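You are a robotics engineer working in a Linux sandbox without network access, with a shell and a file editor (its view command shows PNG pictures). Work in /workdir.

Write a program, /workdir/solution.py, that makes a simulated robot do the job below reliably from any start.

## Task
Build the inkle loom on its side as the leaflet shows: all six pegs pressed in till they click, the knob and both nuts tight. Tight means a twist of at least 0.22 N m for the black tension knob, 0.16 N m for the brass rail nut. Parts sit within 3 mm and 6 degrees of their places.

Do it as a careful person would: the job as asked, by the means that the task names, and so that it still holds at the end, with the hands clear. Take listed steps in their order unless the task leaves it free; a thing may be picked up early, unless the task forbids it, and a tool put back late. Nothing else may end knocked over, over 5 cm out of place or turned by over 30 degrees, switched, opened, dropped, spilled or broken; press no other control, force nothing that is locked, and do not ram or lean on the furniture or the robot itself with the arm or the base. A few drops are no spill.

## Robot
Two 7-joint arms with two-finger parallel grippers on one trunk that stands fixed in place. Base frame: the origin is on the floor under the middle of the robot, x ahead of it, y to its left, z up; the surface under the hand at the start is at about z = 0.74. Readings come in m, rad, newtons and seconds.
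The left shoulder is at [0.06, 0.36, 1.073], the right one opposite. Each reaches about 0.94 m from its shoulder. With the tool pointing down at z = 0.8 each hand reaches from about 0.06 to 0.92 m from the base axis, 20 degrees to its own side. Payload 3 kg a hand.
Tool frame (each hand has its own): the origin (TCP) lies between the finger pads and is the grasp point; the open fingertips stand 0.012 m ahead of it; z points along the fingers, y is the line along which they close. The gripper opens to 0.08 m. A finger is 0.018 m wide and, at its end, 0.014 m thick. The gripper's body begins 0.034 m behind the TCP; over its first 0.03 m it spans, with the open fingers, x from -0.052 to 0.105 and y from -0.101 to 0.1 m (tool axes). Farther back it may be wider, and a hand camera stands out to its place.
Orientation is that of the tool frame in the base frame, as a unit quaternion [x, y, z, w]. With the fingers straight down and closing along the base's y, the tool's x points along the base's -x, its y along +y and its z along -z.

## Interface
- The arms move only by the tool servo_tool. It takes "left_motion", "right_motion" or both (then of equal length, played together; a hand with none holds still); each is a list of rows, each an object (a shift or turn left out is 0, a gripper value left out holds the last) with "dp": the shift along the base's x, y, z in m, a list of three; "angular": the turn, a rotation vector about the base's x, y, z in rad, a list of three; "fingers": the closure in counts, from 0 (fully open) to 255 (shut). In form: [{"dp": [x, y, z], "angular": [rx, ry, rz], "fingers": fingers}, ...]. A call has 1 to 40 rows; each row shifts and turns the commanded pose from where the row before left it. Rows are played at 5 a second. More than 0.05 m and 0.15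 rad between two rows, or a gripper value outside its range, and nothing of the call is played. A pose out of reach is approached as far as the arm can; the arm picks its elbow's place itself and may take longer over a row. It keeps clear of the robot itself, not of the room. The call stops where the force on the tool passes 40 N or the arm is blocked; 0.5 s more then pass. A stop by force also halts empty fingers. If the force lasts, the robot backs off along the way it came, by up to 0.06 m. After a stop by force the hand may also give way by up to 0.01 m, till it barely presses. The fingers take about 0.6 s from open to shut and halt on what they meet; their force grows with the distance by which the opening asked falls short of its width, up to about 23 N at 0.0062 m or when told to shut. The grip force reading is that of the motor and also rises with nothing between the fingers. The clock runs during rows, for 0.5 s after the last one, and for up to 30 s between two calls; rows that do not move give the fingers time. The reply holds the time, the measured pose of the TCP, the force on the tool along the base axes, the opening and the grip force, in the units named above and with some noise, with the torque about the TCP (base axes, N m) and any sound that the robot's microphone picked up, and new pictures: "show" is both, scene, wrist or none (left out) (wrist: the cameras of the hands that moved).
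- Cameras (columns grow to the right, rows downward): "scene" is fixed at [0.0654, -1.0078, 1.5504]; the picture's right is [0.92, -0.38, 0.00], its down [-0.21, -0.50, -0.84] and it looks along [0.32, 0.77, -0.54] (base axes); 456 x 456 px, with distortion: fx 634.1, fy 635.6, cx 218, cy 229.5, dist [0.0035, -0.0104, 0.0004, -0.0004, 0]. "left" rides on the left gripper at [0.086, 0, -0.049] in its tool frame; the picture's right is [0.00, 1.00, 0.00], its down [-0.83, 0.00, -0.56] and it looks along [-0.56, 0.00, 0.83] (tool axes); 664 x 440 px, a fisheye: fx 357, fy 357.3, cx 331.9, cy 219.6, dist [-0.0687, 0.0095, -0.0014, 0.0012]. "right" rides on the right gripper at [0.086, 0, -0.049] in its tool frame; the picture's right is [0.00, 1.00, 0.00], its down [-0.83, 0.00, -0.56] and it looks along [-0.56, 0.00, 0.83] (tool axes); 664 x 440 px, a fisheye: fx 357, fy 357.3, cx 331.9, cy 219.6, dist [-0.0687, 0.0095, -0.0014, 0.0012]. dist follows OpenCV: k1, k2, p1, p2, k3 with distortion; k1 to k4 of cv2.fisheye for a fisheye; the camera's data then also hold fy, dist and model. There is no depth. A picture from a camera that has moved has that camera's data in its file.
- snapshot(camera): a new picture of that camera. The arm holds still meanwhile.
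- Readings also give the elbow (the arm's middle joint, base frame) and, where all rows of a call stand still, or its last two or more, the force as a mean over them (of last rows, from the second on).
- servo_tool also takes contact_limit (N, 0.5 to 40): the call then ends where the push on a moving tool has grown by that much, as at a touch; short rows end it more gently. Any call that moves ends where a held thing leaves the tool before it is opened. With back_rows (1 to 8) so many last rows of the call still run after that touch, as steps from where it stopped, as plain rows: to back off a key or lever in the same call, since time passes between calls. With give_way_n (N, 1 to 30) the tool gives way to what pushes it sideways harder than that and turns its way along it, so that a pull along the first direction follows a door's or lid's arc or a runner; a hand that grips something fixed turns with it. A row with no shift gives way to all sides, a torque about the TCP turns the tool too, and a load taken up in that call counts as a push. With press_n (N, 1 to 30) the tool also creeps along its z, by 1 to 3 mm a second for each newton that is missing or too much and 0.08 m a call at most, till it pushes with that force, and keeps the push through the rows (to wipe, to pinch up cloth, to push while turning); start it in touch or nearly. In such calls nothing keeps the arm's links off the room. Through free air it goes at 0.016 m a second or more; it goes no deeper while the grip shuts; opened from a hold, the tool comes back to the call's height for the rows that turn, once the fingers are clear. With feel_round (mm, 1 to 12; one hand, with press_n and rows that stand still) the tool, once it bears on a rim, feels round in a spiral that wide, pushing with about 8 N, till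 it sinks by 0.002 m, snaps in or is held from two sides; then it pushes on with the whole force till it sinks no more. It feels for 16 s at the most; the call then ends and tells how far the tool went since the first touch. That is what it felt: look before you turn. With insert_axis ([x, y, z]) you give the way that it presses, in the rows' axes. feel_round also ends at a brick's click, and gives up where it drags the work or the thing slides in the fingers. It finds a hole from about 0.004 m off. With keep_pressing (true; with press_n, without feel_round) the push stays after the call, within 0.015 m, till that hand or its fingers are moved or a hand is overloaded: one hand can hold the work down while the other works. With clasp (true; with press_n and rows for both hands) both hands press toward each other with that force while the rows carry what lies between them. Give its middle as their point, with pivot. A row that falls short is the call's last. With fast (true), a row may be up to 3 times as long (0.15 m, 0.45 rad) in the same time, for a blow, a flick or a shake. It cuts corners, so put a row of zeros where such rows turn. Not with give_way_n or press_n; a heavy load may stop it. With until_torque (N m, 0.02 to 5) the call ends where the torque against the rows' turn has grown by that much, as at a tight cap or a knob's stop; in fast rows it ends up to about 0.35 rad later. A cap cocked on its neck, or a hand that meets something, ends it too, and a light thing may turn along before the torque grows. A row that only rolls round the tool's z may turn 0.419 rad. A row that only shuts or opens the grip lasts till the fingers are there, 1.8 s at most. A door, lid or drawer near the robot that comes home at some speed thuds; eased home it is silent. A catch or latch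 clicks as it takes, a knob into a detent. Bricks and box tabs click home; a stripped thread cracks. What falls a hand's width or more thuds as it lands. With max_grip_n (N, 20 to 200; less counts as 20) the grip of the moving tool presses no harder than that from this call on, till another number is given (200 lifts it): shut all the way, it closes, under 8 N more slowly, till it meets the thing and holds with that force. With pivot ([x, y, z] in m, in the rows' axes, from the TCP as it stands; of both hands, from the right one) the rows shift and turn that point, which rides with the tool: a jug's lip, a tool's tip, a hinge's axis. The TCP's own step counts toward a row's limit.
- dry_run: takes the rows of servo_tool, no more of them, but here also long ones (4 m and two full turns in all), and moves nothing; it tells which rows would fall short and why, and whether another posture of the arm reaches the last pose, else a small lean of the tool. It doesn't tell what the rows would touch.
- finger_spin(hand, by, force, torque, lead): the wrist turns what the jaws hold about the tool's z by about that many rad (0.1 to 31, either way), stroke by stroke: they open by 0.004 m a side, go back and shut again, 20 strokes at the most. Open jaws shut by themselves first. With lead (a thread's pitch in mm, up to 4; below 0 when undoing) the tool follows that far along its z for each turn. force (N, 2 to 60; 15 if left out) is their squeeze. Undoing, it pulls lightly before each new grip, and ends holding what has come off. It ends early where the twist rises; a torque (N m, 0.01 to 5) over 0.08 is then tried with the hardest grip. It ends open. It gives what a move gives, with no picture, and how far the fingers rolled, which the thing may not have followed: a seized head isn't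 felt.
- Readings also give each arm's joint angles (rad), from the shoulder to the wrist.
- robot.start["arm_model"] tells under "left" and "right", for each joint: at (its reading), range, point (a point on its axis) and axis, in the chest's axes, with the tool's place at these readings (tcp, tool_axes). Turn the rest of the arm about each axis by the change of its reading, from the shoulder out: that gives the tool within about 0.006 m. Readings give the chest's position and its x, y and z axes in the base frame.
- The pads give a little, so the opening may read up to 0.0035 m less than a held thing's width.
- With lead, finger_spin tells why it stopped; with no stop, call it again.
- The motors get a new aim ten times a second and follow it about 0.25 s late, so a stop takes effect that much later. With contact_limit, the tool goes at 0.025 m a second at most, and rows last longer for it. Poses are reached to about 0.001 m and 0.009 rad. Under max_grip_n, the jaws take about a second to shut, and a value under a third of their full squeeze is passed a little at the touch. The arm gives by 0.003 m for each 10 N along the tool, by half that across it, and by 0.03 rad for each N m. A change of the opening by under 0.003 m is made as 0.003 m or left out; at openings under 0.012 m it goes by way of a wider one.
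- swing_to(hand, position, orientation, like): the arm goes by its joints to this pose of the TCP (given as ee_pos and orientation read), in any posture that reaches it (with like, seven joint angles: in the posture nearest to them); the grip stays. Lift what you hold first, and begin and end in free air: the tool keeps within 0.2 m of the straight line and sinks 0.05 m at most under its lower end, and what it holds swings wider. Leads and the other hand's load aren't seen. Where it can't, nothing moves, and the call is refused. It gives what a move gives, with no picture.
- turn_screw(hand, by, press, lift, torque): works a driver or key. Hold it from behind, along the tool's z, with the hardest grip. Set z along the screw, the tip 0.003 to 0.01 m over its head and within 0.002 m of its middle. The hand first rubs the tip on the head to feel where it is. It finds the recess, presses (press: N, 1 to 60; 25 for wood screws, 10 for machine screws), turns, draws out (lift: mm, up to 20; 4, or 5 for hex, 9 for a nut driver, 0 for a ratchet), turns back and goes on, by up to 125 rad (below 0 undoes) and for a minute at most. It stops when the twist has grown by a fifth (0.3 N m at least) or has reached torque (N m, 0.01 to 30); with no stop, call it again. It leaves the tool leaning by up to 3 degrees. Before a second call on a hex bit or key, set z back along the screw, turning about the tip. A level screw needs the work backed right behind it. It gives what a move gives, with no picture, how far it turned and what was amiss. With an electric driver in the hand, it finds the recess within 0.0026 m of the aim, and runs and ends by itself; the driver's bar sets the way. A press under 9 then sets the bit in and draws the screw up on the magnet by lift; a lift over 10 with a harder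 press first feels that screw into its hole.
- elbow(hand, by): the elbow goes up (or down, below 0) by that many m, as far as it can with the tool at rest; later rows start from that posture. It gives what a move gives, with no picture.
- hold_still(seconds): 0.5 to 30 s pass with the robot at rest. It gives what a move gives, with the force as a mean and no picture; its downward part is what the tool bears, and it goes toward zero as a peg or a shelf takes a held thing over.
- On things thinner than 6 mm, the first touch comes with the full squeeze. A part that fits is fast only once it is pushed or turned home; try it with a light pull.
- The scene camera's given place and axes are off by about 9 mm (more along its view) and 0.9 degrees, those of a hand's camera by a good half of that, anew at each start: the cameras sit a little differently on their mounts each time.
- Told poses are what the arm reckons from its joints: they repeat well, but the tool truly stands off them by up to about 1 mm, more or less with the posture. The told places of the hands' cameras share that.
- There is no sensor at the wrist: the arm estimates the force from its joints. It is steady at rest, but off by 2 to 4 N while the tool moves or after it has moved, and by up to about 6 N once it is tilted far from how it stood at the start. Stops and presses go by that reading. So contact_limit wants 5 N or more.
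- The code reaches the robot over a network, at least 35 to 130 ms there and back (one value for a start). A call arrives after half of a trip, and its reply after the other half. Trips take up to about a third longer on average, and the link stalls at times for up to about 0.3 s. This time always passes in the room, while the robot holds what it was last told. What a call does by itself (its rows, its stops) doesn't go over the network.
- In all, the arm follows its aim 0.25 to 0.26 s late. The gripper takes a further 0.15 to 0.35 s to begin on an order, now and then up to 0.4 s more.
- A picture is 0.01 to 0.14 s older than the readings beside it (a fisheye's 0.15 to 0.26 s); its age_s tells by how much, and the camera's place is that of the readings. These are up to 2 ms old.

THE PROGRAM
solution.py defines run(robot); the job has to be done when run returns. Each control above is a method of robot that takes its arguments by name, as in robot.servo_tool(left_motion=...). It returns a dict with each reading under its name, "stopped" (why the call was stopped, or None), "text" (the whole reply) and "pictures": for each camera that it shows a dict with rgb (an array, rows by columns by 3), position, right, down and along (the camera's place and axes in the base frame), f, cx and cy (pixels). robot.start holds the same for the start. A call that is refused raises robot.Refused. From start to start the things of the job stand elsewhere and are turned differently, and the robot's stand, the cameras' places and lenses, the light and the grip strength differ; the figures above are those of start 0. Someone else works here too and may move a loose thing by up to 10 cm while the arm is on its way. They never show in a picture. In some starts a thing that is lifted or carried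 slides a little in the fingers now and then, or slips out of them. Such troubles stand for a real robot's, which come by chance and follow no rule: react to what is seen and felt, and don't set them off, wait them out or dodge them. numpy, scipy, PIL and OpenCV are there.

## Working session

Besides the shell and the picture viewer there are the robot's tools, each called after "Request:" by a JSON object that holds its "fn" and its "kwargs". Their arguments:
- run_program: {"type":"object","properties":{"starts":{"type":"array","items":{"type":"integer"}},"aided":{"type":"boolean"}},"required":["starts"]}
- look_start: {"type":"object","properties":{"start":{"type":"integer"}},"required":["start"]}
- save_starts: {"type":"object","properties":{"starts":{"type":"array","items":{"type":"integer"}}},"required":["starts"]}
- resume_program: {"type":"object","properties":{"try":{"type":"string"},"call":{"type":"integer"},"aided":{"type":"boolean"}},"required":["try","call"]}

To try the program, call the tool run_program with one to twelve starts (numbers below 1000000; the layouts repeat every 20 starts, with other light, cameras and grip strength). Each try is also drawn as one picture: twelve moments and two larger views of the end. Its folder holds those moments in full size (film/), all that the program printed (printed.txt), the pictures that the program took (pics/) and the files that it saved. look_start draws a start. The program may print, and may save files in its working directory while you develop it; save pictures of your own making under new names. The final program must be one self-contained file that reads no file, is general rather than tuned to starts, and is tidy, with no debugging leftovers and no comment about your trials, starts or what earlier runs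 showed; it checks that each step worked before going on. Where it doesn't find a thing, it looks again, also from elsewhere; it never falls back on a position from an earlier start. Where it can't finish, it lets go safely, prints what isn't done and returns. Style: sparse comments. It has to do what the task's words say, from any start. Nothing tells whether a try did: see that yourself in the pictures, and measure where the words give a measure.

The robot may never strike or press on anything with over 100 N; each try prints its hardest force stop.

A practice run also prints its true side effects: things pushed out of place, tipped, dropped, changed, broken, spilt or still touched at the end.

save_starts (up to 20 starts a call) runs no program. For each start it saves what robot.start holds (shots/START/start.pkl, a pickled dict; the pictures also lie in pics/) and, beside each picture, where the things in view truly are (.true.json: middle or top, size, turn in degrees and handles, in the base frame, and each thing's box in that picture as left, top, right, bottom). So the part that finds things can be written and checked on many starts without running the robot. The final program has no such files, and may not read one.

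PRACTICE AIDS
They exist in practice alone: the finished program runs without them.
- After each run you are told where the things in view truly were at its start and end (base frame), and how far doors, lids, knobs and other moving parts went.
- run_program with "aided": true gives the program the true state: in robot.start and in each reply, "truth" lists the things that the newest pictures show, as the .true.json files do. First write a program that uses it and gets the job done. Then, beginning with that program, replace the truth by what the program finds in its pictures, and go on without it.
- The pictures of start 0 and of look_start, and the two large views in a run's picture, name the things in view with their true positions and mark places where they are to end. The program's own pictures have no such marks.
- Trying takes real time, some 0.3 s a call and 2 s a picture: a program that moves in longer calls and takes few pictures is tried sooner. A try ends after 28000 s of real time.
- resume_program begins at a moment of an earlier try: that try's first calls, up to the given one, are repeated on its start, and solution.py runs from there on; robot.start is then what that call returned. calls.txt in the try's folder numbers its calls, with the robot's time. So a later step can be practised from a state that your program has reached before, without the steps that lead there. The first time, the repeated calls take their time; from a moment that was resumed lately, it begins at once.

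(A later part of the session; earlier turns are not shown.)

Request:
{"fn": "run_program", "kwargs": {"starts": [140,141,147,148,149,150,155,157,154,156,144,152], "aided": true}}

```text
start 140: the program ran to its end; ended at 1725 s after 1016 calls; force stops 0; side effects: none; picture: runs/038_start140/film.png
truly, at the start (base frame, m): loom frame middle [0.542, 0.0, 0.812], turned 90.0 degrees; steel loom washer middle [0.472, -0.294, 0.758], turned -90.0 degrees; dark tension sleeve middle [0.618, -0.257, 0.785], turned 100.0 degrees; dark side rail middle [0.403, -0.043, 0.763], turned -90.0 degrees; warp peg middle [0.483, 0.281, 0.801], turned -90.0 degrees; warp peg middle [0.483, 0.226, 0.801], turned -90.0 degrees; warp peg middle [0.543, 0.281, 0.801], turned -90.0 degrees; warp peg middle [0.543, 0.226, 0.801], turned -90.0 degrees; warp peg middle [0.603, 0.281, 0.801], turned -90.0 degrees; warp peg middle [0.603, 0.226, 0.801], turned -90.0 degrees; black tension knob middle [0.479, -0.379, 0.758], turned -90.0 degrees; brass rail nut middle [0.548, -0.396, 0.758], turned -108.0 degrees; brass rail nut middle [0.656, -0.329, 0.758], turned -97.0 degrees; warp peg holder middle [0.543, 0.254, 0.759], turned -90.0 degrees; green project board middle [0.533, -0.044, 0.748], turned -90.0 degrees; loom leaflet middle [0.863, 0.048, 0.873], turned -86.0 degrees
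truly, at the end (base frame, m): loom frame middle [0.544, -0.008, 0.812], turned 87.0 degrees; steel loom washer middle [0.495, -0.129, 0.77], turned -94.0 degrees; dark tension sleeve middle [0.495, -0.131, 0.807], turned 96.0 degrees; dark side rail middle [0.615, -0.012, 0.855], turned -93.0 degrees; warp peg middle [0.531, -0.042, 0.803], turned -95.0 degrees; warp peg middle [0.613, -0.046, 0.803], turned -153.0 degrees; warp peg middle [0.54, 0.123, 0.803], turned -109.0 degrees; warp peg middle [0.618, 0.054, 0.803], turned -93.0 degrees; warp peg middle [0.477, 0.126, 0.803], turned -94.0 degrees; warp peg middle [0.468, -0.038, 0.803], turned -125.0 degrees; black tension knob middle [0.495, -0.13, 0.85], turned -89.0 degrees; brass rail nut middle [0.606, -0.171, 0.869], turned -124.0 degrees; brass rail nut middle [0.623, 0.148, 0.869], turned -125.0 degrees; swift arm middle [0.63, 0.692, 0.748], turned -90.0 degrees
Trying again, as the peg slipped out of the fingers.

start 141: the program ran to its end; ended at 2328 s after 1603 calls; force stops 0; side effects: none; picture: runs/038_start141/film.png
truly, at the start (base frame, m): loom frame middle [0.595, 0.075, 0.812], turned -90.0 degrees; steel loom washer middle [0.5, -0.175, 0.758], turned -90.0 degrees; dark tension sleeve middle [0.479, -0.279, 0.785], turned -62.0 degrees; dark side rail middle [0.429, 0.075, 0.763], turned -90.0 degrees; warp peg middle [0.509, 0.4, 0.801], turned -90.0 degrees; warp peg middle [0.509, 0.345, 0.801], turned -90.0 degrees; warp peg middle [0.569, 0.4, 0.801], turned -90.0 degrees; warp peg middle [0.569, 0.345, 0.801], turned -90.0 degrees; warp peg middle [0.629, 0.4, 0.801], turned -90.0 degrees; warp peg middle [0.629, 0.345, 0.801], turned -90.0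 degrees; black tension knob middle [0.638, -0.161, 0.758], turned 97.0 degrees; brass rail nut middle [0.662, -0.227, 0.758], turned 104.0 degrees; brass rail nut middle [0.627, -0.294, 0.758], turned -167.0 degrees; warp peg holder middle [0.569, 0.372, 0.759], turned -90.0 degrees; green project board middle [0.559, 0.075, 0.748], turned -90.0 degrees; loom leaflet middle [0.886, 0.031, 0.873], turned -102.0 degrees
truly, at the end (base frame, m): loom frame middle [0.628, 0.032, 0.812], turned -87.0 degrees; steel loom washer middle [0.661, 0.159, 0.77], turned -87.0 degrees; dark tension sleeve middle [0.661, 0.159, 0.807], turned -64.0 degrees; dark side rail middle [0.557, 0.028, 0.855], turned -86.0 degrees; warp peg middle [0.699, 0.071, 0.803], turned -86.0 degrees; warp peg middle [0.71, -0.093, 0.802], turned -86.0 degrees; warp peg middle [0.647, -0.097, 0.803], turned -87.0 degrees; warp peg middle [0.637, 0.067, 0.803], turned -87.0 degrees; black tension knob middle [0.662, 0.159, 0.85], turned -35.0 degrees; brass rail nut middle [0.547, 0.201, 0.873], turned 152.0 degrees; brass rail nut middle [0.567, -0.132, 0.869], turned 170.0 degrees; swift arm middle [0.63, 0.792, 0.748], turned -90.0 degrees; warp peg holder middle [0.569, 0.372, 0.759], turned -90.0 degrees
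Trying again, as the peg slipped out of the fingers.
Trying again, as the peg slipped out of the fingers.
Trying again, as the peg is not where it was.
Trying again, as the nut slipped out of the fingers.
Trying again, as the nut is not in sight.
Trying again, as the nut is not in sight.
GAVE UP nut the nut is not in sight
Trying again, as the nut slipped out of the fingers.

start 147: the program ran to its end; ended at 1931 s after 1168 calls; force stops 0; side effects: none; picture: runs/038_start147/film.png
truly, at the start (base frame, m): loom frame middle [0.462, 0.067, 0.812], turned -91.0 degrees; steel loom washer middle [0.362, -0.181, 0.758], turned -91.0 degrees; dark tension sleeve middle [0.558, -0.207, 0.785], turned 148.0 degrees; dark side rail middle [0.296, 0.07, 0.763], turned -91.0 degrees; warp peg middle [0.382, 0.394, 0.801], turned -91.0 degrees; warp peg middle [0.381, 0.339, 0.801], turned -91.0 degrees; warp peg middle [0.442, 0.393, 0.801], turned -91.0 degrees; warp peg middle [0.441, 0.338, 0.801], turned -91.0 degrees; warp peg middle [0.502, 0.392, 0.801], turned -91.0 degrees; warp peg middle [0.501, 0.337, 0.801], turned -91.0 degrees; black tension knob middle [0.486, -0.183, 0.758], turned -71.0 degrees; brass rail nut middle [0.569, -0.151, 0.758], turned -87.0 degrees; brass rail nut middle [0.418, -0.318, 0.748], turned 56.0 degrees; loom leaflet middle [0.738, 0.002, 0.873], turned -97.0 degrees; warp peg holder middle [0.441, 0.365, 0.759], turned -91.0 degrees; green project board middle [0.426, 0.068, 0.748], turned -91.0 degrees
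truly, at the end (base frame, m): loom frame middle [0.497, 0.104, 0.812], turned -92.0 degrees; steel loom washer middle [0.545, 0.228, 0.77], turned 109.0 degrees; dark tension sleeve middle [0.545, 0.227, 0.807], turned 146.0 degrees; dark side rail middle [0.427, 0.108, 0.855], turned -93.0 degrees; warp peg middle [0.572, 0.136, 0.803], turned -93.0 degrees; warp peg middle [0.565, -0.029, 0.803], turned -92.0 degrees; warp peg middle [0.423, 0.042, 0.803], turned -123.0 degrees; warp peg middle [0.502, -0.026, 0.804], turned -92.0 degrees; warp peg middle [0.427, 0.142, 0.803], turned -108.0 degrees; warp peg middle [0.509, 0.139, 0.803], turned -92.0 degrees; black tension knob middle [0.544, 0.227, 0.85], turned -97.0 degrees; brass rail nut middle [0.433, 0.267, 0.869], turned -93.0 degrees; brass rail nut middle [0.419, -0.052, 0.869], turned 37.0 degrees; warp peg holder middle [0.441, 0.365, 0.759], turned -91.0 degrees
Trying again, as the washer slipped out of the fingers.
Trying again, as the rail slipped out of the fingers.

start 148: the program ran to its end; ended at 1733 s after 997 calls; force stops 0; side effects: none; picture: runs/038_start148/film.png
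truly, at the start (base frame, m): loom frame middle [0.462, 0.024, 0.812], turned -91.0 degrees; steel loom washer middle [0.364, -0.225, 0.758], turned -91.0 degrees; dark tension sleeve middle [0.548, -0.272, 0.785], turned 143.0 degrees; dark side rail middle [0.296, 0.026, 0.763], turned -91.0 degrees; warp peg middle [0.379, 0.35, 0.801], turned -91.0 degrees; warp peg middle [0.379, 0.295, 0.801], turned -91.0 degrees; warp peg middle [0.439, 0.35, 0.801], turned -91.0 degrees; warp peg middle [0.439, 0.295, 0.801], turned -91.0 degrees; warp peg middle [0.499, 0.349, 0.801], turned -91.0 degrees; warp peg middle [0.499, 0.294, 0.801], turned -91.0 degrees; black tension knob middle [0.403, -0.285, 0.758], turned 97.0 degrees; brass rail nut middle [0.563, -0.207, 0.758], turned -72.0 degrees; brass rail nut middle [0.517, -0.322, 0.758], turned -142.0 degrees; warp peg holder middle [0.439, 0.322, 0.759], turned -91.0 degrees; loom leaflet middle [0.745, 0.13, 0.873], turned -89.0 degrees; swift knob middle [0.64, 0.667, 0.757], turned -90.0 degrees
truly, at the end (base frame, m): loom frame middle [0.452, 0.029, 0.812], turned -96.0 degrees; steel loom washer middle [0.506, 0.15, 0.77], turned -96.0 degrees; dark tension sleeve middle [0.505, 0.15, 0.807], turned 167.0 degrees; dark side rail middle [0.381, 0.036, 0.855], turned -96.0 degrees; warp peg middle [0.529, 0.056, 0.803], turned -110.0 degrees; warp peg middle [0.512, -0.108, 0.803], turned -95.0 degrees; warp peg middle [0.466, 0.063, 0.803], turned -96.0 degrees; warp peg middle [0.449, -0.101, 0.803], turned -155.0 degrees; warp peg middle [0.384, 0.071, 0.803], turned -96.0 degrees; warp peg middle [0.374, -0.028, 0.803], turned -95.0 degrees; brass rail nut middle [0.365, -0.123, 0.869], turned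 -97.0 degrees; brass rail nut middle [0.397, 0.195, 0.869], turned 138.0 degrees; swift arm middle [0.53, 0.742, 0.748], turned -90.0 degrees; swift knob middle [0.64, 0.667, 0.757], turned -90.0 degrees; brass collar middle [0.64, 0.737, 0.746], turned -90.0 degrees; warp peg holder middle [0.44, 0.322, 0.759], turned -91.0 degrees

start 149: the program ran to its end; ended at 624 s after 484 calls; force stops 0; side effects: none; picture: runs/038_start149/film.png
truly, at the start (base frame, m): loom frame middle [0.542, -0.087, 0.812], turned 81.0 degrees; steel loom washer middle [0.436, -0.326, 0.758], turned -89.0 degrees; dark tension sleeve middle [0.579, -0.423, 0.785], turned -97.0 degrees; dark side rail middle [0.376, 0.192, 0.759], turned -88.0 degrees; warp peg middle [0.437, 0.249, 0.801], turned -89.0 degrees; warp peg middle [0.438, 0.194, 0.801], turned -89.0 degrees; warp peg middle [0.497, 0.25, 0.801], turned -89.0 degrees; warp peg middle [0.498, 0.195, 0.801], turned -89.0 degrees; warp peg middle [0.557, 0.251, 0.801], turned -89.0 degrees; warp peg middle [0.558, 0.196, 0.801], turned -89.0 degrees; black tension knob middle [0.472, -0.466, 0.748], turned 18.0 degrees; brass rail nut middle [0.482, -0.351, 0.758], turned -13.0 degrees; brass rail nut middle [0.547, -0.368, 0.758], turned -83.0 degrees; green project board middle [0.492, -0.075, 0.748], turned -89.0 degrees; warp peg holder middle [0.498, 0.223, 0.759], turned -89.0 degrees; loom leaflet middle [0.837, -0.066, 0.873], turned -73.0 degrees
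truly, at the end (base frame, m): loom frame middle [0.522, -0.067, 0.812], turned 68.0 degrees; steel loom washer middle [0.436, -0.326, 0.758], turned -89.0 degrees; dark tension sleeve middle [0.579, -0.423, 0.785], turned -97.0 degrees; dark side rail middle [0.376, 0.192, 0.759], turned -88.0 degrees; warp peg middle [0.575, -0.027, 0.759], turned 152.0 degrees; warp peg middle [0.574, -0.127, 0.803], turned -102.0 degrees; warp peg middle [0.497, 0.25, 0.801], turned -89.0 degrees; warp peg middle [0.612, -0.034, 0.802], turned -102.0 degrees; warp peg middle [0.557, 0.251, 0.801], turned -89.0 degrees; warp peg middle [0.558, 0.196, 0.801], turned -89.0 degrees; black tension knob middle [0.472, -0.466, 0.748], turned 18.0 degrees; brass rail nut middle [0.482, -0.351, 0.758], turned -13.0 degrees; brass rail nut middle [0.547, -0.368, 0.758], turned -83.0 degrees; swift arm middle [0.58, 0.642, 0.748], turned -90.0 degrees; swift knob middle [0.69, 0.567, 0.757], turned -90.0 degrees; washer rest middle [0.69, 0.717, 0.746], turned -90.0 degrees
Trying again, as the peg slipped out of the fingers.
Trying again, as the fingers can't get at the peg.
Trying again, as the fingers can't get at the peg.
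GAVE UP peg the fingers can't get at the peg

start 150: the program ran to its end; ended at 1929 s after 1158 calls; force stops 0; side effects: none; picture: runs/038_start150/film.png
truly, at the start (base frame, m): loom frame middle [0.532, -0.023, 0.812], turned -102.0 degrees; steel loom washer middle [0.408, -0.278, 0.758], turned -91.0 degrees; dark tension sleeve middle [0.615, -0.334, 0.785], turned 96.0 degrees; dark side rail middle [0.342, -0.027, 0.763], turned -91.0 degrees; warp peg middle [0.427, 0.297, 0.801], turned -91.0 degrees; warp peg middle [0.426, 0.242, 0.801], turned -91.0 degrees; warp peg middle [0.487, 0.296, 0.801], turned -91.0 degrees; warp peg middle [0.486, 0.241, 0.801], turned -91.0 degrees; warp peg middle [0.547, 0.295, 0.801], turned -91.0 degrees; warp peg middle [0.546, 0.24, 0.801], turned -91.0 degrees; black tension knob middle [0.553, -0.264, 0.758], turned 63.0 degrees; brass rail nut middle [0.493, -0.361, 0.758], turned 6.0 degrees; brass rail nut middle [0.557, -0.398, 0.758], turned -14.0 degrees; warp peg holder middle [0.487, 0.268, 0.759], turned -91.0 degrees; green project board middle [0.472, -0.029, 0.748], turned -91.0 degrees; loom leaflet middle [0.816, -0.006, 0.873], turned -92.0 degrees
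truly, at the end (base frame, m): loom frame middle [0.529, -0.028, 0.812], turned -107.0 degrees; steel loom washer middle [0.606, 0.08, 0.77], turned -93.0 degrees; dark tension sleeve middle [0.606, 0.079, 0.807], turned 155.0 degrees; dark side rail middle [0.461, -0.006, 0.855], turned -107.0 degrees; warp peg middle [0.61, -0.016, 0.803], turned -95.0 degrees; warp peg middle [0.562, -0.174, 0.803], turned -96.0 degrees; warp peg middle [0.502, -0.155, 0.803], turned -95.0 degrees; warp peg middle [0.55, 0.003, 0.803], turned -96.0 degrees; black tension knob middle [0.606, 0.08, 0.85], turned 35.0 degrees; brass rail nut middle [0.508, 0.146, 0.869], turned -15.0 degrees
Trying again, as the peg slipped out of the fingers.
Trying again, as the peg slipped out of the fingers.
Trying again, as the sleeve slipped out of the fingers.

start 155: the program ran to its end; ended at 2249 s after 1472 calls; force stops 0; side effects: none; picture: runs/038_start155/film.png
truly, at the start (base frame, m): loom frame middle [0.475, 0.066, 0.812], turned -89.0 degrees; steel loom washer middle [0.385, -0.186, 0.758], turned -89.0 degrees; dark tension sleeve middle [0.352, 0.055, 0.785], turned 93.0 degrees; dark side rail middle [0.288, 0.103, 0.763], turned -92.0 degrees; warp peg middle [0.381, 0.389, 0.801], turned -89.0 degrees; warp peg middle [0.383, 0.334, 0.801], turned -89.0 degrees; warp peg middle [0.441, 0.39, 0.801], turned -89.0 degrees; warp peg middle [0.443, 0.335, 0.801], turned -89.0 degrees; warp peg middle [0.501, 0.392, 0.801], turned -89.0 degrees; warp peg middle [0.503, 0.337, 0.801], turned -89.0 degrees; black tension knob middle [0.483, -0.244, 0.758], turned 156.0 degrees; brass rail nut middle [0.48, -0.298, 0.758], turned -76.0 degrees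; brass rail nut middle [0.54, -0.285, 0.758], turned 102.0 degrees; warp peg holder middle [0.442, 0.363, 0.759], turned -89.0 degrees; green project board middle [0.439, 0.065, 0.748], turned -89.0 degrees; loom leaflet middle [0.741, -0.029, 0.873], turned -92.0 degrees
truly, at the end (base frame, m): loom frame middle [0.467, 0.074, 0.812], turned -92.0 degrees; steel loom washer middle [0.514, 0.198, 0.77], turned -92.0 degrees; dark tension sleeve middle [0.514, 0.197, 0.807], turned 90.0 degrees; dark side rail middle [0.396, 0.076, 0.855], turned -92.0 degrees; warp peg middle [0.542, 0.107, 0.804], turned -92.0 degrees; warp peg middle [0.536, -0.058, 0.803], turned 133.0 degrees; warp peg middle [0.479, 0.109, 0.803], turned -107.0 degrees; warp peg middle [0.473, -0.056, 0.803], turned -92.0 degrees; warp peg middle [0.397, 0.112, 0.803], turned -107.0 degrees; warp peg middle [0.393, 0.012, 0.803], turned -92.0 degrees; black tension knob middle [0.513, 0.198, 0.85], turned 160.0 degrees; brass rail nut middle [0.39, -0.083, 0.869], turned -93.0 degrees; brass rail nut middle [0.402, 0.237, 0.869], turned 81.0 degrees; swift arm middle [0.53, 0.792, 0.748], turned -90.0 degrees; swift knob middle [0.64, 0.717, 0.757], turned -90.0 degrees; warp peg holder middle [0.442, 0.363, 0.759], turned -89.0 degrees
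Trying again, as the peg slipped out of the fingers.
Trying again, as the peg is not where it was.
Trying again, as the peg is not where it was.
Trying again, as the knob slipped out of the fingers.
Trying again, as the nut is not where it was.

start 157: the program ran to its end; ended at 1619 s after 1246 calls; force stops 0; side effects: none; picture: runs/038_start157/film.png
truly, at the start (base frame, m): loom frame middle [0.517, -0.04, 0.812], turned -92.0 degrees; steel loom washer middle [0.412, -0.287, 0.758], turned -92.0 degrees; dark tension sleeve middle [0.499, -0.254, 0.785], turned 103.0 degrees; dark side rail middle [0.351, -0.035, 0.763], turned -92.0 degrees; warp peg middle [0.441, 0.287, 0.801], turned -92.0 degrees; warp peg middle [0.44, 0.232, 0.801], turned -92.0 degrees; warp peg middle [0.501, 0.285, 0.801], turned -92.0 degrees; warp peg middle [0.5, 0.23, 0.801], turned -92.0 degrees; warp peg middle [0.561, 0.283, 0.801], turned -92.0 degrees; warp peg middle [0.559, 0.228, 0.801], turned -92.0 degrees; black tension knob middle [0.421, -0.373, 0.758], turned -180.0 degrees; brass rail nut middle [0.606, -0.263, 0.758], turned 146.0 degrees; brass rail nut middle [0.572, -0.385, 0.758], turned 148.0 degrees; warp peg holder middle [0.5, 0.258, 0.759], turned -92.0 degrees; loom leaflet middle [0.827, 0.058, 0.873], turned -99.0 degrees; green project board middle [0.481, -0.039, 0.748], turned -92.0 degrees
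truly, at the end (base frame, m): loom frame middle [0.517, -0.04, 0.812], turned -92.0 degrees; steel loom washer middle [0.413, -0.287, 0.758], turned -92.0 degrees; dark tension sleeve middle [0.499, -0.254, 0.785], turned 103.0 degrees; dark side rail middle [0.351, -0.035, 0.763], turned -92.0 degrees; warp peg middle [0.592, -0.008, 0.803], turned -92.0 degrees; warp peg middle [0.586, -0.173, 0.803], turned -92.0 degrees; warp peg middle [0.521, 0.251, 0.813], turned -92.0 degrees; warp peg middle [0.523, -0.171, 0.803], turned -91.0 degrees; warp peg middle [0.561, 0.283, 0.801], turned -92.0 degrees; warp peg middle [0.444, -0.103, 0.803], turned -91.0 degrees; black tension knob middle [0.421, -0.373, 0.758], turned -180.0 degrees; brass rail nut middle [0.606, -0.263, 0.758], turned 146.0 degrees; brass rail nut middle [0.572, -0.385, 0.758], turned 148.0 degrees; swift arm middle [0.58, 0.692, 0.748], turned -90.0 degrees; swift knob middle [0.69, 0.617, 0.757], turned -90.0 degrees; brass collar middle [0.69, 0.687, 0.746], turned -90.0 degrees
Trying again, as the peg slipped out of the fingers.
Trying again, as the peg slipped out of the fingers.
Trying again, as the peg is not in sight.
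Trying again, as the peg is not in sight.
GAVE UP peg the peg is not in sight

start 154: the program ran to its end; ended at 1734 s after 1067 calls; force stops 0; side effects: none; picture: runs/038_start154/film.png
truly, at the start (base frame, m): loom frame middle [0.623, -0.024, 0.812], turned -89.0 degrees; steel loom washer middle [0.533, -0.276, 0.758], turned -89.0 degrees; dark tension sleeve middle [0.718, -0.315, 0.785], turned 39.0 degrees; dark side rail middle [0.419, -0.264, 0.752], turned -89.0 degrees; warp peg middle [0.53, 0.299, 0.801], turned -89.0 degrees; warp peg middle [0.531, 0.244, 0.801], turned -89.0 degrees; warp peg middle [0.59, 0.3, 0.801], turned -89.0 degrees; warp peg middle [0.591, 0.245, 0.801], turned -89.0 degrees; warp peg middle [0.65, 0.301, 0.801], turned -89.0 degrees; warp peg middle [0.651, 0.246, 0.801], turned -89.0 degrees; black tension knob middle [0.649, -0.294, 0.758], turned 103.0 degrees; brass rail nut middle [0.578, -0.37, 0.758], turned -145.0 degrees; brass rail nut middle [0.695, -0.417, 0.752], turned -175.0 degrees; warp peg holder middle [0.591, 0.273, 0.759], turned -89.0 degrees; green project board middle [0.587, -0.025, 0.748], turned -89.0 degrees
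truly, at the end (base frame, m): loom frame middle [0.613, -0.016, 0.812], turned -92.0 degrees; steel loom washer middle [0.659, 0.107, 0.77], turned -77.0 degrees; dark tension sleeve middle [0.659, 0.107, 0.807], turned 35.0 degrees; dark side rail middle [0.543, -0.013, 0.855], turned -92.0 degrees; warp peg middle [0.688, 0.016, 0.803], turned -92.0 degrees; warp peg middle [0.683, -0.149, 0.803], turned -93.0 degrees; warp peg middle [0.625, 0.018, 0.803], turned -92.0 degrees; warp peg middle [0.62, -0.147, 0.803], turned -92.0 degrees; warp peg middle [0.544, 0.021, 0.803], turned -92.0 degrees; warp peg middle [0.54, -0.079, 0.802], turned -107.0 degrees; black tension knob middle [0.66, 0.107, 0.85], turned 72.0 degrees; brass rail nut middle [0.548, 0.146, 0.869], turned -169.0 degrees; brass rail nut middle [0.537, -0.174, 0.869], turned -123.0 degrees; swift arm middle [0.68, 0.692, 0.748], turned -90.0 degrees
Trying again, as the peg slipped out of the fingers.
Trying again, as the knob slipped out of the fingers.

start 156: the program ran to its end; ended at 1876 s after 1186 calls; force stops 0; side effects: none; picture: runs/038_start156/film.png
truly, at the start (base frame, m): loom frame middle [0.656, -0.002, 0.812], turned 81.0 degrees; steel loom washer middle [0.525, -0.273, 0.758], turned -90.0 degrees; dark tension sleeve middle [0.585, -0.338, 0.785], turned 107.0 degrees; dark side rail middle [0.468, 0.26, 0.758], turned 94.0 degrees; warp peg middle [0.535, 0.302, 0.801], turned -90.0 degrees; warp peg middle [0.535, 0.247, 0.801], turned -90.0 degrees; warp peg middle [0.595, 0.302, 0.801], turned -90.0 degrees; warp peg middle [0.595, 0.247, 0.801], turned -90.0 degrees; warp peg middle [0.655, 0.302, 0.801], turned -90.0 degrees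; warp peg middle [0.655, 0.247, 0.801], turned -90.0 degrees; black tension knob middle [0.516, -0.372, 0.758], turned -70.0 degrees; brass rail nut middle [0.638, -0.365, 0.758], turned -56.0 degrees; brass rail nut middle [0.663, -0.416, 0.748], turned -116.0 degrees; green project board middle [0.585, -0.023, 0.748], turned -90.0 degrees; warp peg holder middle [0.595, 0.274, 0.759], turned -90.0 degrees; loom leaflet middle [0.909, 0.023, 0.873], turned -87.0 degrees
truly, at the end (base frame, m): loom frame middle [0.662, 0.053, 0.812], turned 84.0 degrees; steel loom washer middle [0.608, -0.066, 0.77], turned -88.0 degrees; dark tension sleeve middle [0.608, -0.067, 0.807], turned -1.0 degrees; dark side rail middle [0.732, 0.046, 0.855], turned 85.0 degrees; warp peg middle [0.647, 0.02, 0.803], turned -86.0 degrees; warp peg middle [0.729, 0.012, 0.802], turned -72.0 degrees; warp peg middle [0.585, 0.026, 0.803], turned -87.0 degrees; warp peg middle [0.739, 0.111, 0.803], turned -86.0 degrees; warp peg middle [0.6, 0.19, 0.803], turned -86.0 degrees; warp peg middle [0.663, 0.184, 0.803], turned -86.0 degrees; black tension knob middle [0.608, -0.067, 0.85], turned -97.0 degrees; brass rail nut middle [0.717, -0.113, 0.869], turned -76.0 degrees; brass rail nut middle [0.748, 0.206, 0.869], turned 179.0 degrees; swift arm middle [0.68, 0.692, 0.748], turned -90.0 degrees
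Trying again, as the sleeve slipped out of the fingers.
Trying again, as the rail slipped out of the fingers.

start 144: the program ran to its end; ended at 1153 s after 882 calls; force stops 0; side effects: none; picture: runs/038_start144/film.png
truly, at the start (base frame, m): loom frame middle [0.571, 0.127, 0.812], turned -90.0 degrees; steel loom washer middle [0.475, -0.123, 0.758], turned -90.0 degrees; dark tension sleeve middle [0.482, -0.287, 0.754], turned 179.0 degrees; dark side rail middle [0.385, -0.001, 0.762], turned 80.0 degrees; warp peg middle [0.485, 0.452, 0.801], turned -90.0 degrees; warp peg middle [0.485, 0.397, 0.801], turned -90.0 degrees; warp peg middle [0.545, 0.452, 0.801], turned -90.0 degrees; warp peg middle [0.545, 0.397, 0.801], turned -90.0 degrees; warp peg middle [0.605, 0.452, 0.801], turned -90.0 degrees; warp peg middle [0.605, 0.397, 0.801], turned -90.0 degrees; black tension knob middle [0.654, -0.212, 0.758], turned 119.0 degrees; brass rail nut middle [0.676, -0.147, 0.758], turned 100.0 degrees; brass rail nut middle [0.541, -0.157, 0.758], turned 88.0 degrees; warp peg holder middle [0.545, 0.425, 0.759], turned -90.0 degrees; green project board middle [0.535, 0.127, 0.748], turned -90.0 degrees
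truly, at the end (base frame, m): loom frame middle [0.57, 0.128, 0.812], turned -90.0 degrees; dark tension sleeve middle [0.482, -0.287, 0.754], turned 179.0 degrees; dark side rail middle [0.385, -0.001, 0.762], turned 80.0 degrees; warp peg middle [0.644, 0.164, 0.803], turned -90.0 degrees; warp peg middle [0.645, -0.002, 0.803], turned -88.0 degrees; warp peg middle [0.565, 0.381, 0.813], turned -90.0 degrees; warp peg middle [0.582, -0.002, 0.803], turned -89.0 degrees; warp peg middle [0.605, 0.452, 0.801], turned -90.0 degrees; warp peg middle [0.581, 0.163, 0.803], turned -90.0 degrees; black tension knob middle [0.654, -0.212, 0.758], turned 119.0 degrees; brass rail nut middle [0.676, -0.147, 0.758], turned 100.0 degrees; brass rail nut middle [0.541, -0.157, 0.758], turned 88.0 degrees; warp peg holder middle [0.545, 0.425, 0.759], turned -90.0 degrees; swift arm middle [0.63, 0.842, 0.748], turned -90.0 degrees
Trying again, as the peg slipped out of the fingers.
Trying again, as the peg slipped out of the fingers.
Trying again, as the peg is not in sight.
Trying again, as the peg is not in sight.
GAVE UP peg the peg is not in sight

start 152: the program ran to its end; ended at 1786 s after 1307 calls; force stops 0; side effects: none; picture: runs/038_start152/film.png
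truly, at the start (base frame, m): loom frame middle [0.555, -0.054, 0.812], turned 95.0 degrees; steel loom washer middle [0.425, -0.273, 0.758], turned -90.0 degrees; dark tension sleeve middle [0.63, -0.354, 0.785], turned -111.0 degrees; dark side rail middle [0.308, 0.172, 0.752], turned -89.0 degrees; warp peg middle [0.435, 0.302, 0.801], turned -90.0 degrees; warp peg middle [0.435, 0.247, 0.801], turned -90.0 degrees; warp peg middle [0.495, 0.302, 0.801], turned -90.0 degrees; warp peg middle [0.495, 0.247, 0.801], turned -90.0 degrees; warp peg middle [0.555, 0.302, 0.801], turned -90.0 degrees; warp peg middle [0.555, 0.247, 0.801], turned -90.0 degrees; black tension knob middle [0.495, -0.273, 0.758], turned -90.0 degrees; brass rail nut middle [0.567, -0.323, 0.758], turned 81.0 degrees; brass rail nut middle [0.42, -0.319, 0.758], turned -96.0 degrees; warp peg holder middle [0.495, 0.275, 0.759], turned -90.0 degrees; green project board middle [0.485, -0.023, 0.748], turned -90.0 degrees; loom leaflet middle [0.837, -0.027, 0.873], turned -92.0 degrees
truly, at the end (base frame, m): loom frame middle [0.573, 0.045, 0.812], turned 82.0 degrees; steel loom washer middle [0.425, -0.273, 0.758], turned -90.0 degrees; dark tension sleeve middle [0.63, -0.354, 0.785], turned -111.0 degrees; dark side rail middle [0.308, 0.172, 0.752], turned -89.0 degrees; warp peg middle [0.652, 0.099, 0.803], turned -45.0 degrees; warp peg middle [0.639, 0.0, 0.803], turned -103.0 degrees; warp peg middle [0.581, 0.175, 0.803], turned -45.0 degrees; warp peg middle [0.557, 0.012, 0.803], turned 76.0 degrees; warp peg middle [0.596, 0.157, 0.814], turned -90.0 degrees; warp peg middle [0.495, 0.02, 0.803], turned -89.0 degrees; black tension knob middle [0.495, -0.273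, 0.758], turned -90.0 degrees; brass rail nut middle [0.567, -0.323, 0.758], turned 81.0 degrees; brass rail nut middle [0.42, -0.319, 0.758], turned -96.0 degrees; swift arm middle [0.58, 0.692, 0.748], turned -90.0 degrees; swift knob middle [0.69, 0.617, 0.757], turned -90.0 degrees; brass collar middle [0.69, 0.687, 0.746], turned -90.0 degrees
Trying again, as the peg slipped out of the fingers.
Trying again, as the peg slipped out of the fingers.
Trying again, as the peg is not in sight.
Trying again, as the peg is not in sight.
GAVE UP peg the peg is not in sight
```

```bash
cd /workdir; ls; wc -l src/*.py; cat solution.py; cat dev/drive.py
```

```text
build.sh
data
dev
pics
runs
shots
solution.py
src
src_027
src_029
start0
   85 src/1_base.py
  181 src/2_shapes.py
  414 src/3_vision.py
  188 src/4_arm.py
  119 src/5_cell.py
  192 src/6_bench.py
  560 src/7_job.py
 1739 total
import sys; sys.path.insert(0,'/workdir/dev')
from drive import *
def run(robot): drive(robot,body=lambda job: stress(job,dict(peg=0.25,washer=0.6,sleeve=0.6,knob=0.6,rail=0.6,nut=0.5)))
import sys,os,pickle,time,traceback,json; sys.path.insert(0,'/workdir/dev')
import numpy as np, sol
from sol import *
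np.set_printoptions(precision=1,suppress=True,linewidth=200)
LOG=open('log.txt','w',buffering=1)
def log(*a): print(*a,file=LOG)
S={'depth':0,'n':0,'pic':0,'truth':[],'job':None}
NAMES={'peg':'warp peg','washer':'steel loom washer','sleeve':'dark tension sleeve','knob':'black tension knob','nut':'brass rail nut','rail':'dark side rail','frame':'loom frame','holder':'warp peg holder'}
MID={'peg':(0,0,-45.5),'knob':(0,0,-3),'nut':(0,0,-3),'frame':(0,71,42.5),'holder':(0,0,-9)}
def err(t):
    c=apply(t.T,np.array(MID.get(t.shape.name,(0,0,0)))*MM)
    L=[x for x in S['truth'] if x['name']==NAMES.get(t.shape.name)]
    if not L: return ''
    x=min(L,key=lambda x:length(c-x['centre']))
    return 'err%s tilt %.1f/%s'%((c-x['centre'])*1000,np.degrees(angle(t.axis,Z)),x['tilt'])
class Spy:
    def __init__(s,robot): s.r=robot; s.start=robot.start; s.Refused=robot.Refused
    def __getattr__(s,n):
        def f(**k):
            key=[x for x in k if x.endswith('_motion')]
            if n=='servo_tool' and S.get('drop') is not None and len(key)==1 and getattr(S['job'],key[0][:-7]).load:
                rows=k[key[0]]; S['drop']-=len(rows)+2
                if S['drop']<0:
                    keep=rows[:max(1,len(rows)+S['drop'])]; S['drop']=None
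                    r=s.r.servo_tool(**dict(k,**{key[0]:keep})); s.r.servo_tool(**{key[0]:[{'fingers':40}]}); S['n']+=2
                    log('INJECTED DROP',getattr(S['job'],key[0][:-7]).load.shape.name,np.array(r[key[0][:-7]+'_ee_pos'])*1000,'#%d'%S['n'])
                    k={key[0]:[{'fingers':255}]}
            r=getattr(s.r,n)(**k); S['n']+=1
            if n=='snapshot': S['picture']=r['pictures'][k['camera']]; S['truth']=r.get('truth') or []; S['pic']+=1
            ind=' '*S['depth']
            if n=='dry_run':
                if 'fall short' in r['text']: log(ind,'DRY',r['text'][:200])
                return r
            h=k.get('hand') or ('left' if 'left_motion' in k else 'right')
            extra=[l for l in r['text'].split('\n') if l.startswith(('heard','fingers rolled','strokes'))]
            shut=k.get(h+'_motion',[{}])[0].get('fingers')==255
            if n!='snapshot' and (shut or r.get('stopped') or extra or S.get('loud')):
                log(ind,'#%d'%S['n'],n,h,np.array(r[h+'_ee_pos'])*1000,'F',r[h+'_wrist_force'],'Tz',r[h+'_torque'][2],'w',r[h+'_width'],(r['stopped'] or '').replace('the force on the tool changed by as much as was asked','touch')[:70].split(';')[0],*extra)
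            return r
        return f
def short(a):
    if isinstance(a,Thing): return a.shape.name
    if isinstance(a,Arm): return a.side
    if isinstance(a,Grasp): return '%s yaw%.2f pitch%.2f lean%.2f local%s m%.2f'%(a.arm.side,heading(np.cross(a.hand[:3,1],Z)),np.arcsin(a.hand[2,0]),a.lean,a.local[:3,3]*1000,a.merit)
    if isinstance(a,Seat): return str(a.at)
    if isinstance(a,(float,np.floating)): return '%.3f'%a
    if isinstance(a,(bool,np.bool_,int)): return str(a)
    return ''
def spy_on(cls,name,loud=False):
    if not hasattr(cls,name): return
    orig=getattr(cls,name)
    def f(self,*a,**k):
        log(' '*S['depth']+name,*[x for x in map(short,a) if x],'[#%d p%d t%d]'%(S['n'],S['pic'],S['job'].left.readings['t'])); S['depth']+=1; was=S.get('loud'); S['loud']=loud or was
        try:
            r=orig(self,*a,**k)
            if r is not None and short(r) and not isinstance(r,Arm): log(' '*S['depth']+'->',short(r))
            return r
        except Trouble as e:
            if not getattr(e,'told',0): log(' '*S['depth']+'TROUBLE',e,'[#%d p%d]'%(S['n'],S['pic'])); e.told=1
            raise
        finally: S['depth']-=1; S['loud']=was
    setattr(cls,name,f)
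def spy_fit(name):
    orig=getattr(sol,name)
    def f(thing,*a,**k):
        if S.get('infit'): return orig(thing,*a,**k)
        S['infit']=1; before=None if name=='recognise' else thing.T.copy()
        try: r=orig(thing,*a,**k)
        finally: S['infit']=0
        if name=='recognise': log(' '*S['depth']+'recognise',thing.name,'q%.2f'%r[1],r[0].position*1000,err(r[0]))
        elif length(thing.position-before[:3,3])<1e-6: log(' '*S['depth']+'q',thing.shape.name,'%.2f'%r)
        else: log(' '*S['depth']+name,thing.shape.name,'q%.2f'%r,'moved',(thing.position-before[:3,3])*1000,'turn',np.degrees(rotvec(thing.T[:3,:3]@before[:3,:3].T)) if name=='fit' else np.degrees(thing.axis[:2]),err(thing),'p%d'%S['pic'])
        return r
    setattr(sol,name,f)
for n in ('fit','fit_best','recognise'): spy_fit(n)
for n in 'survey calibrate match find_plate examine find fetch pick lay set_down engage gauge straddle press_in slip_on screw_on recover fetch_rail mount_rail find_rail count_pegs engage_rail tighten make_room slide sight_peg'.split(): spy_on(Job,n)
spy_on(Arm,'press',True); spy_on(Arm,'swing')
cross0=Cell.cross
def cross(self,arm,goal):
    cross0(self,arm,goal); q=arm.read('joint angles'); d=q-arm.chain.solve([arm.T])[0][0]
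    gap=self.obstacles().distances(arm.chain.forearm(q[None])[:,0]).min()
    if abs(d).max()>0.6 or gap<0.085: log(' '*S['depth']+'posture',arm.side,q,'off',d,'gap %.3f'%gap)
Cell.cross=cross
VIEWS=[]
snap0=Cell.snap
def snap(self,arm):
    v=snap0(self,arm)
    VIEWS.append(dict(n=S['pic'],picture=dict(S['picture'],rgb=cv2.imencode('.png',S['picture']['rgb'])[1]),T=v.fingers.T,opening=arm.opening,side=arm.side,truth=S['truth'],things=[(t.shape.name,t.T.copy(),t is arm.load) for t in self.things]))
    return v
Cell.snap=snap
def stress(job,chance):
    rng=np.random.RandomState(int(job.robot.start['pictures']['left']['rgb'].sum())%100000); sol.TRIES=4
    approach0=Job.approach; done=set()
    def approach(self,arm,seat):
        if seat not in done and rng.rand()<chance[arm.load.shape.name]: S['drop']=rng.randint(8,40)
        done.add(seat)
        try: approach0(self,arm,seat)
        finally: S['drop']=None
    Job.approach=approach
    job.attempt(job.survey); job.steps()
    for step,part,seat in job.steps():
        try: job.attempt(step,part,seat); part.put(job.seated(seat,seat.home),job.frame)
        except job.mishaps as e:
            print('GAVE UP',part.shape.name,e); log('GAVE UP',part.shape.name,e)
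            for arm in job.arms:
                with suppress(*job.mishaps): job.put_back(arm)
            if part.shape is PEG: break
    for arm in job.arms: job.park(arm)
def drive(robot,only=None,body=None):
    t0=time.time(); job=S['job']=Job(Spy(robot))
    if only:
        steps0=job.steps; job.steps=lambda:[steps0()[k] for k in only]
    try: (body or Job.build)(job)
    except Trouble as e: log('FAILED',e); print('FAILED')
    except Exception: log(traceback.format_exc()); print(traceback.format_exc()[-300:])
    pickle.dump(dict(views=VIEWS,lens={a.side:(a.lens.error,a.lens.grey) for a in job.arms}),open('views.pkl','wb'))
    log('END real %d s cpu %d s calls %d pics %d'%(time.time()-t0,time.process_time(),S['n'],S['pic']))
```

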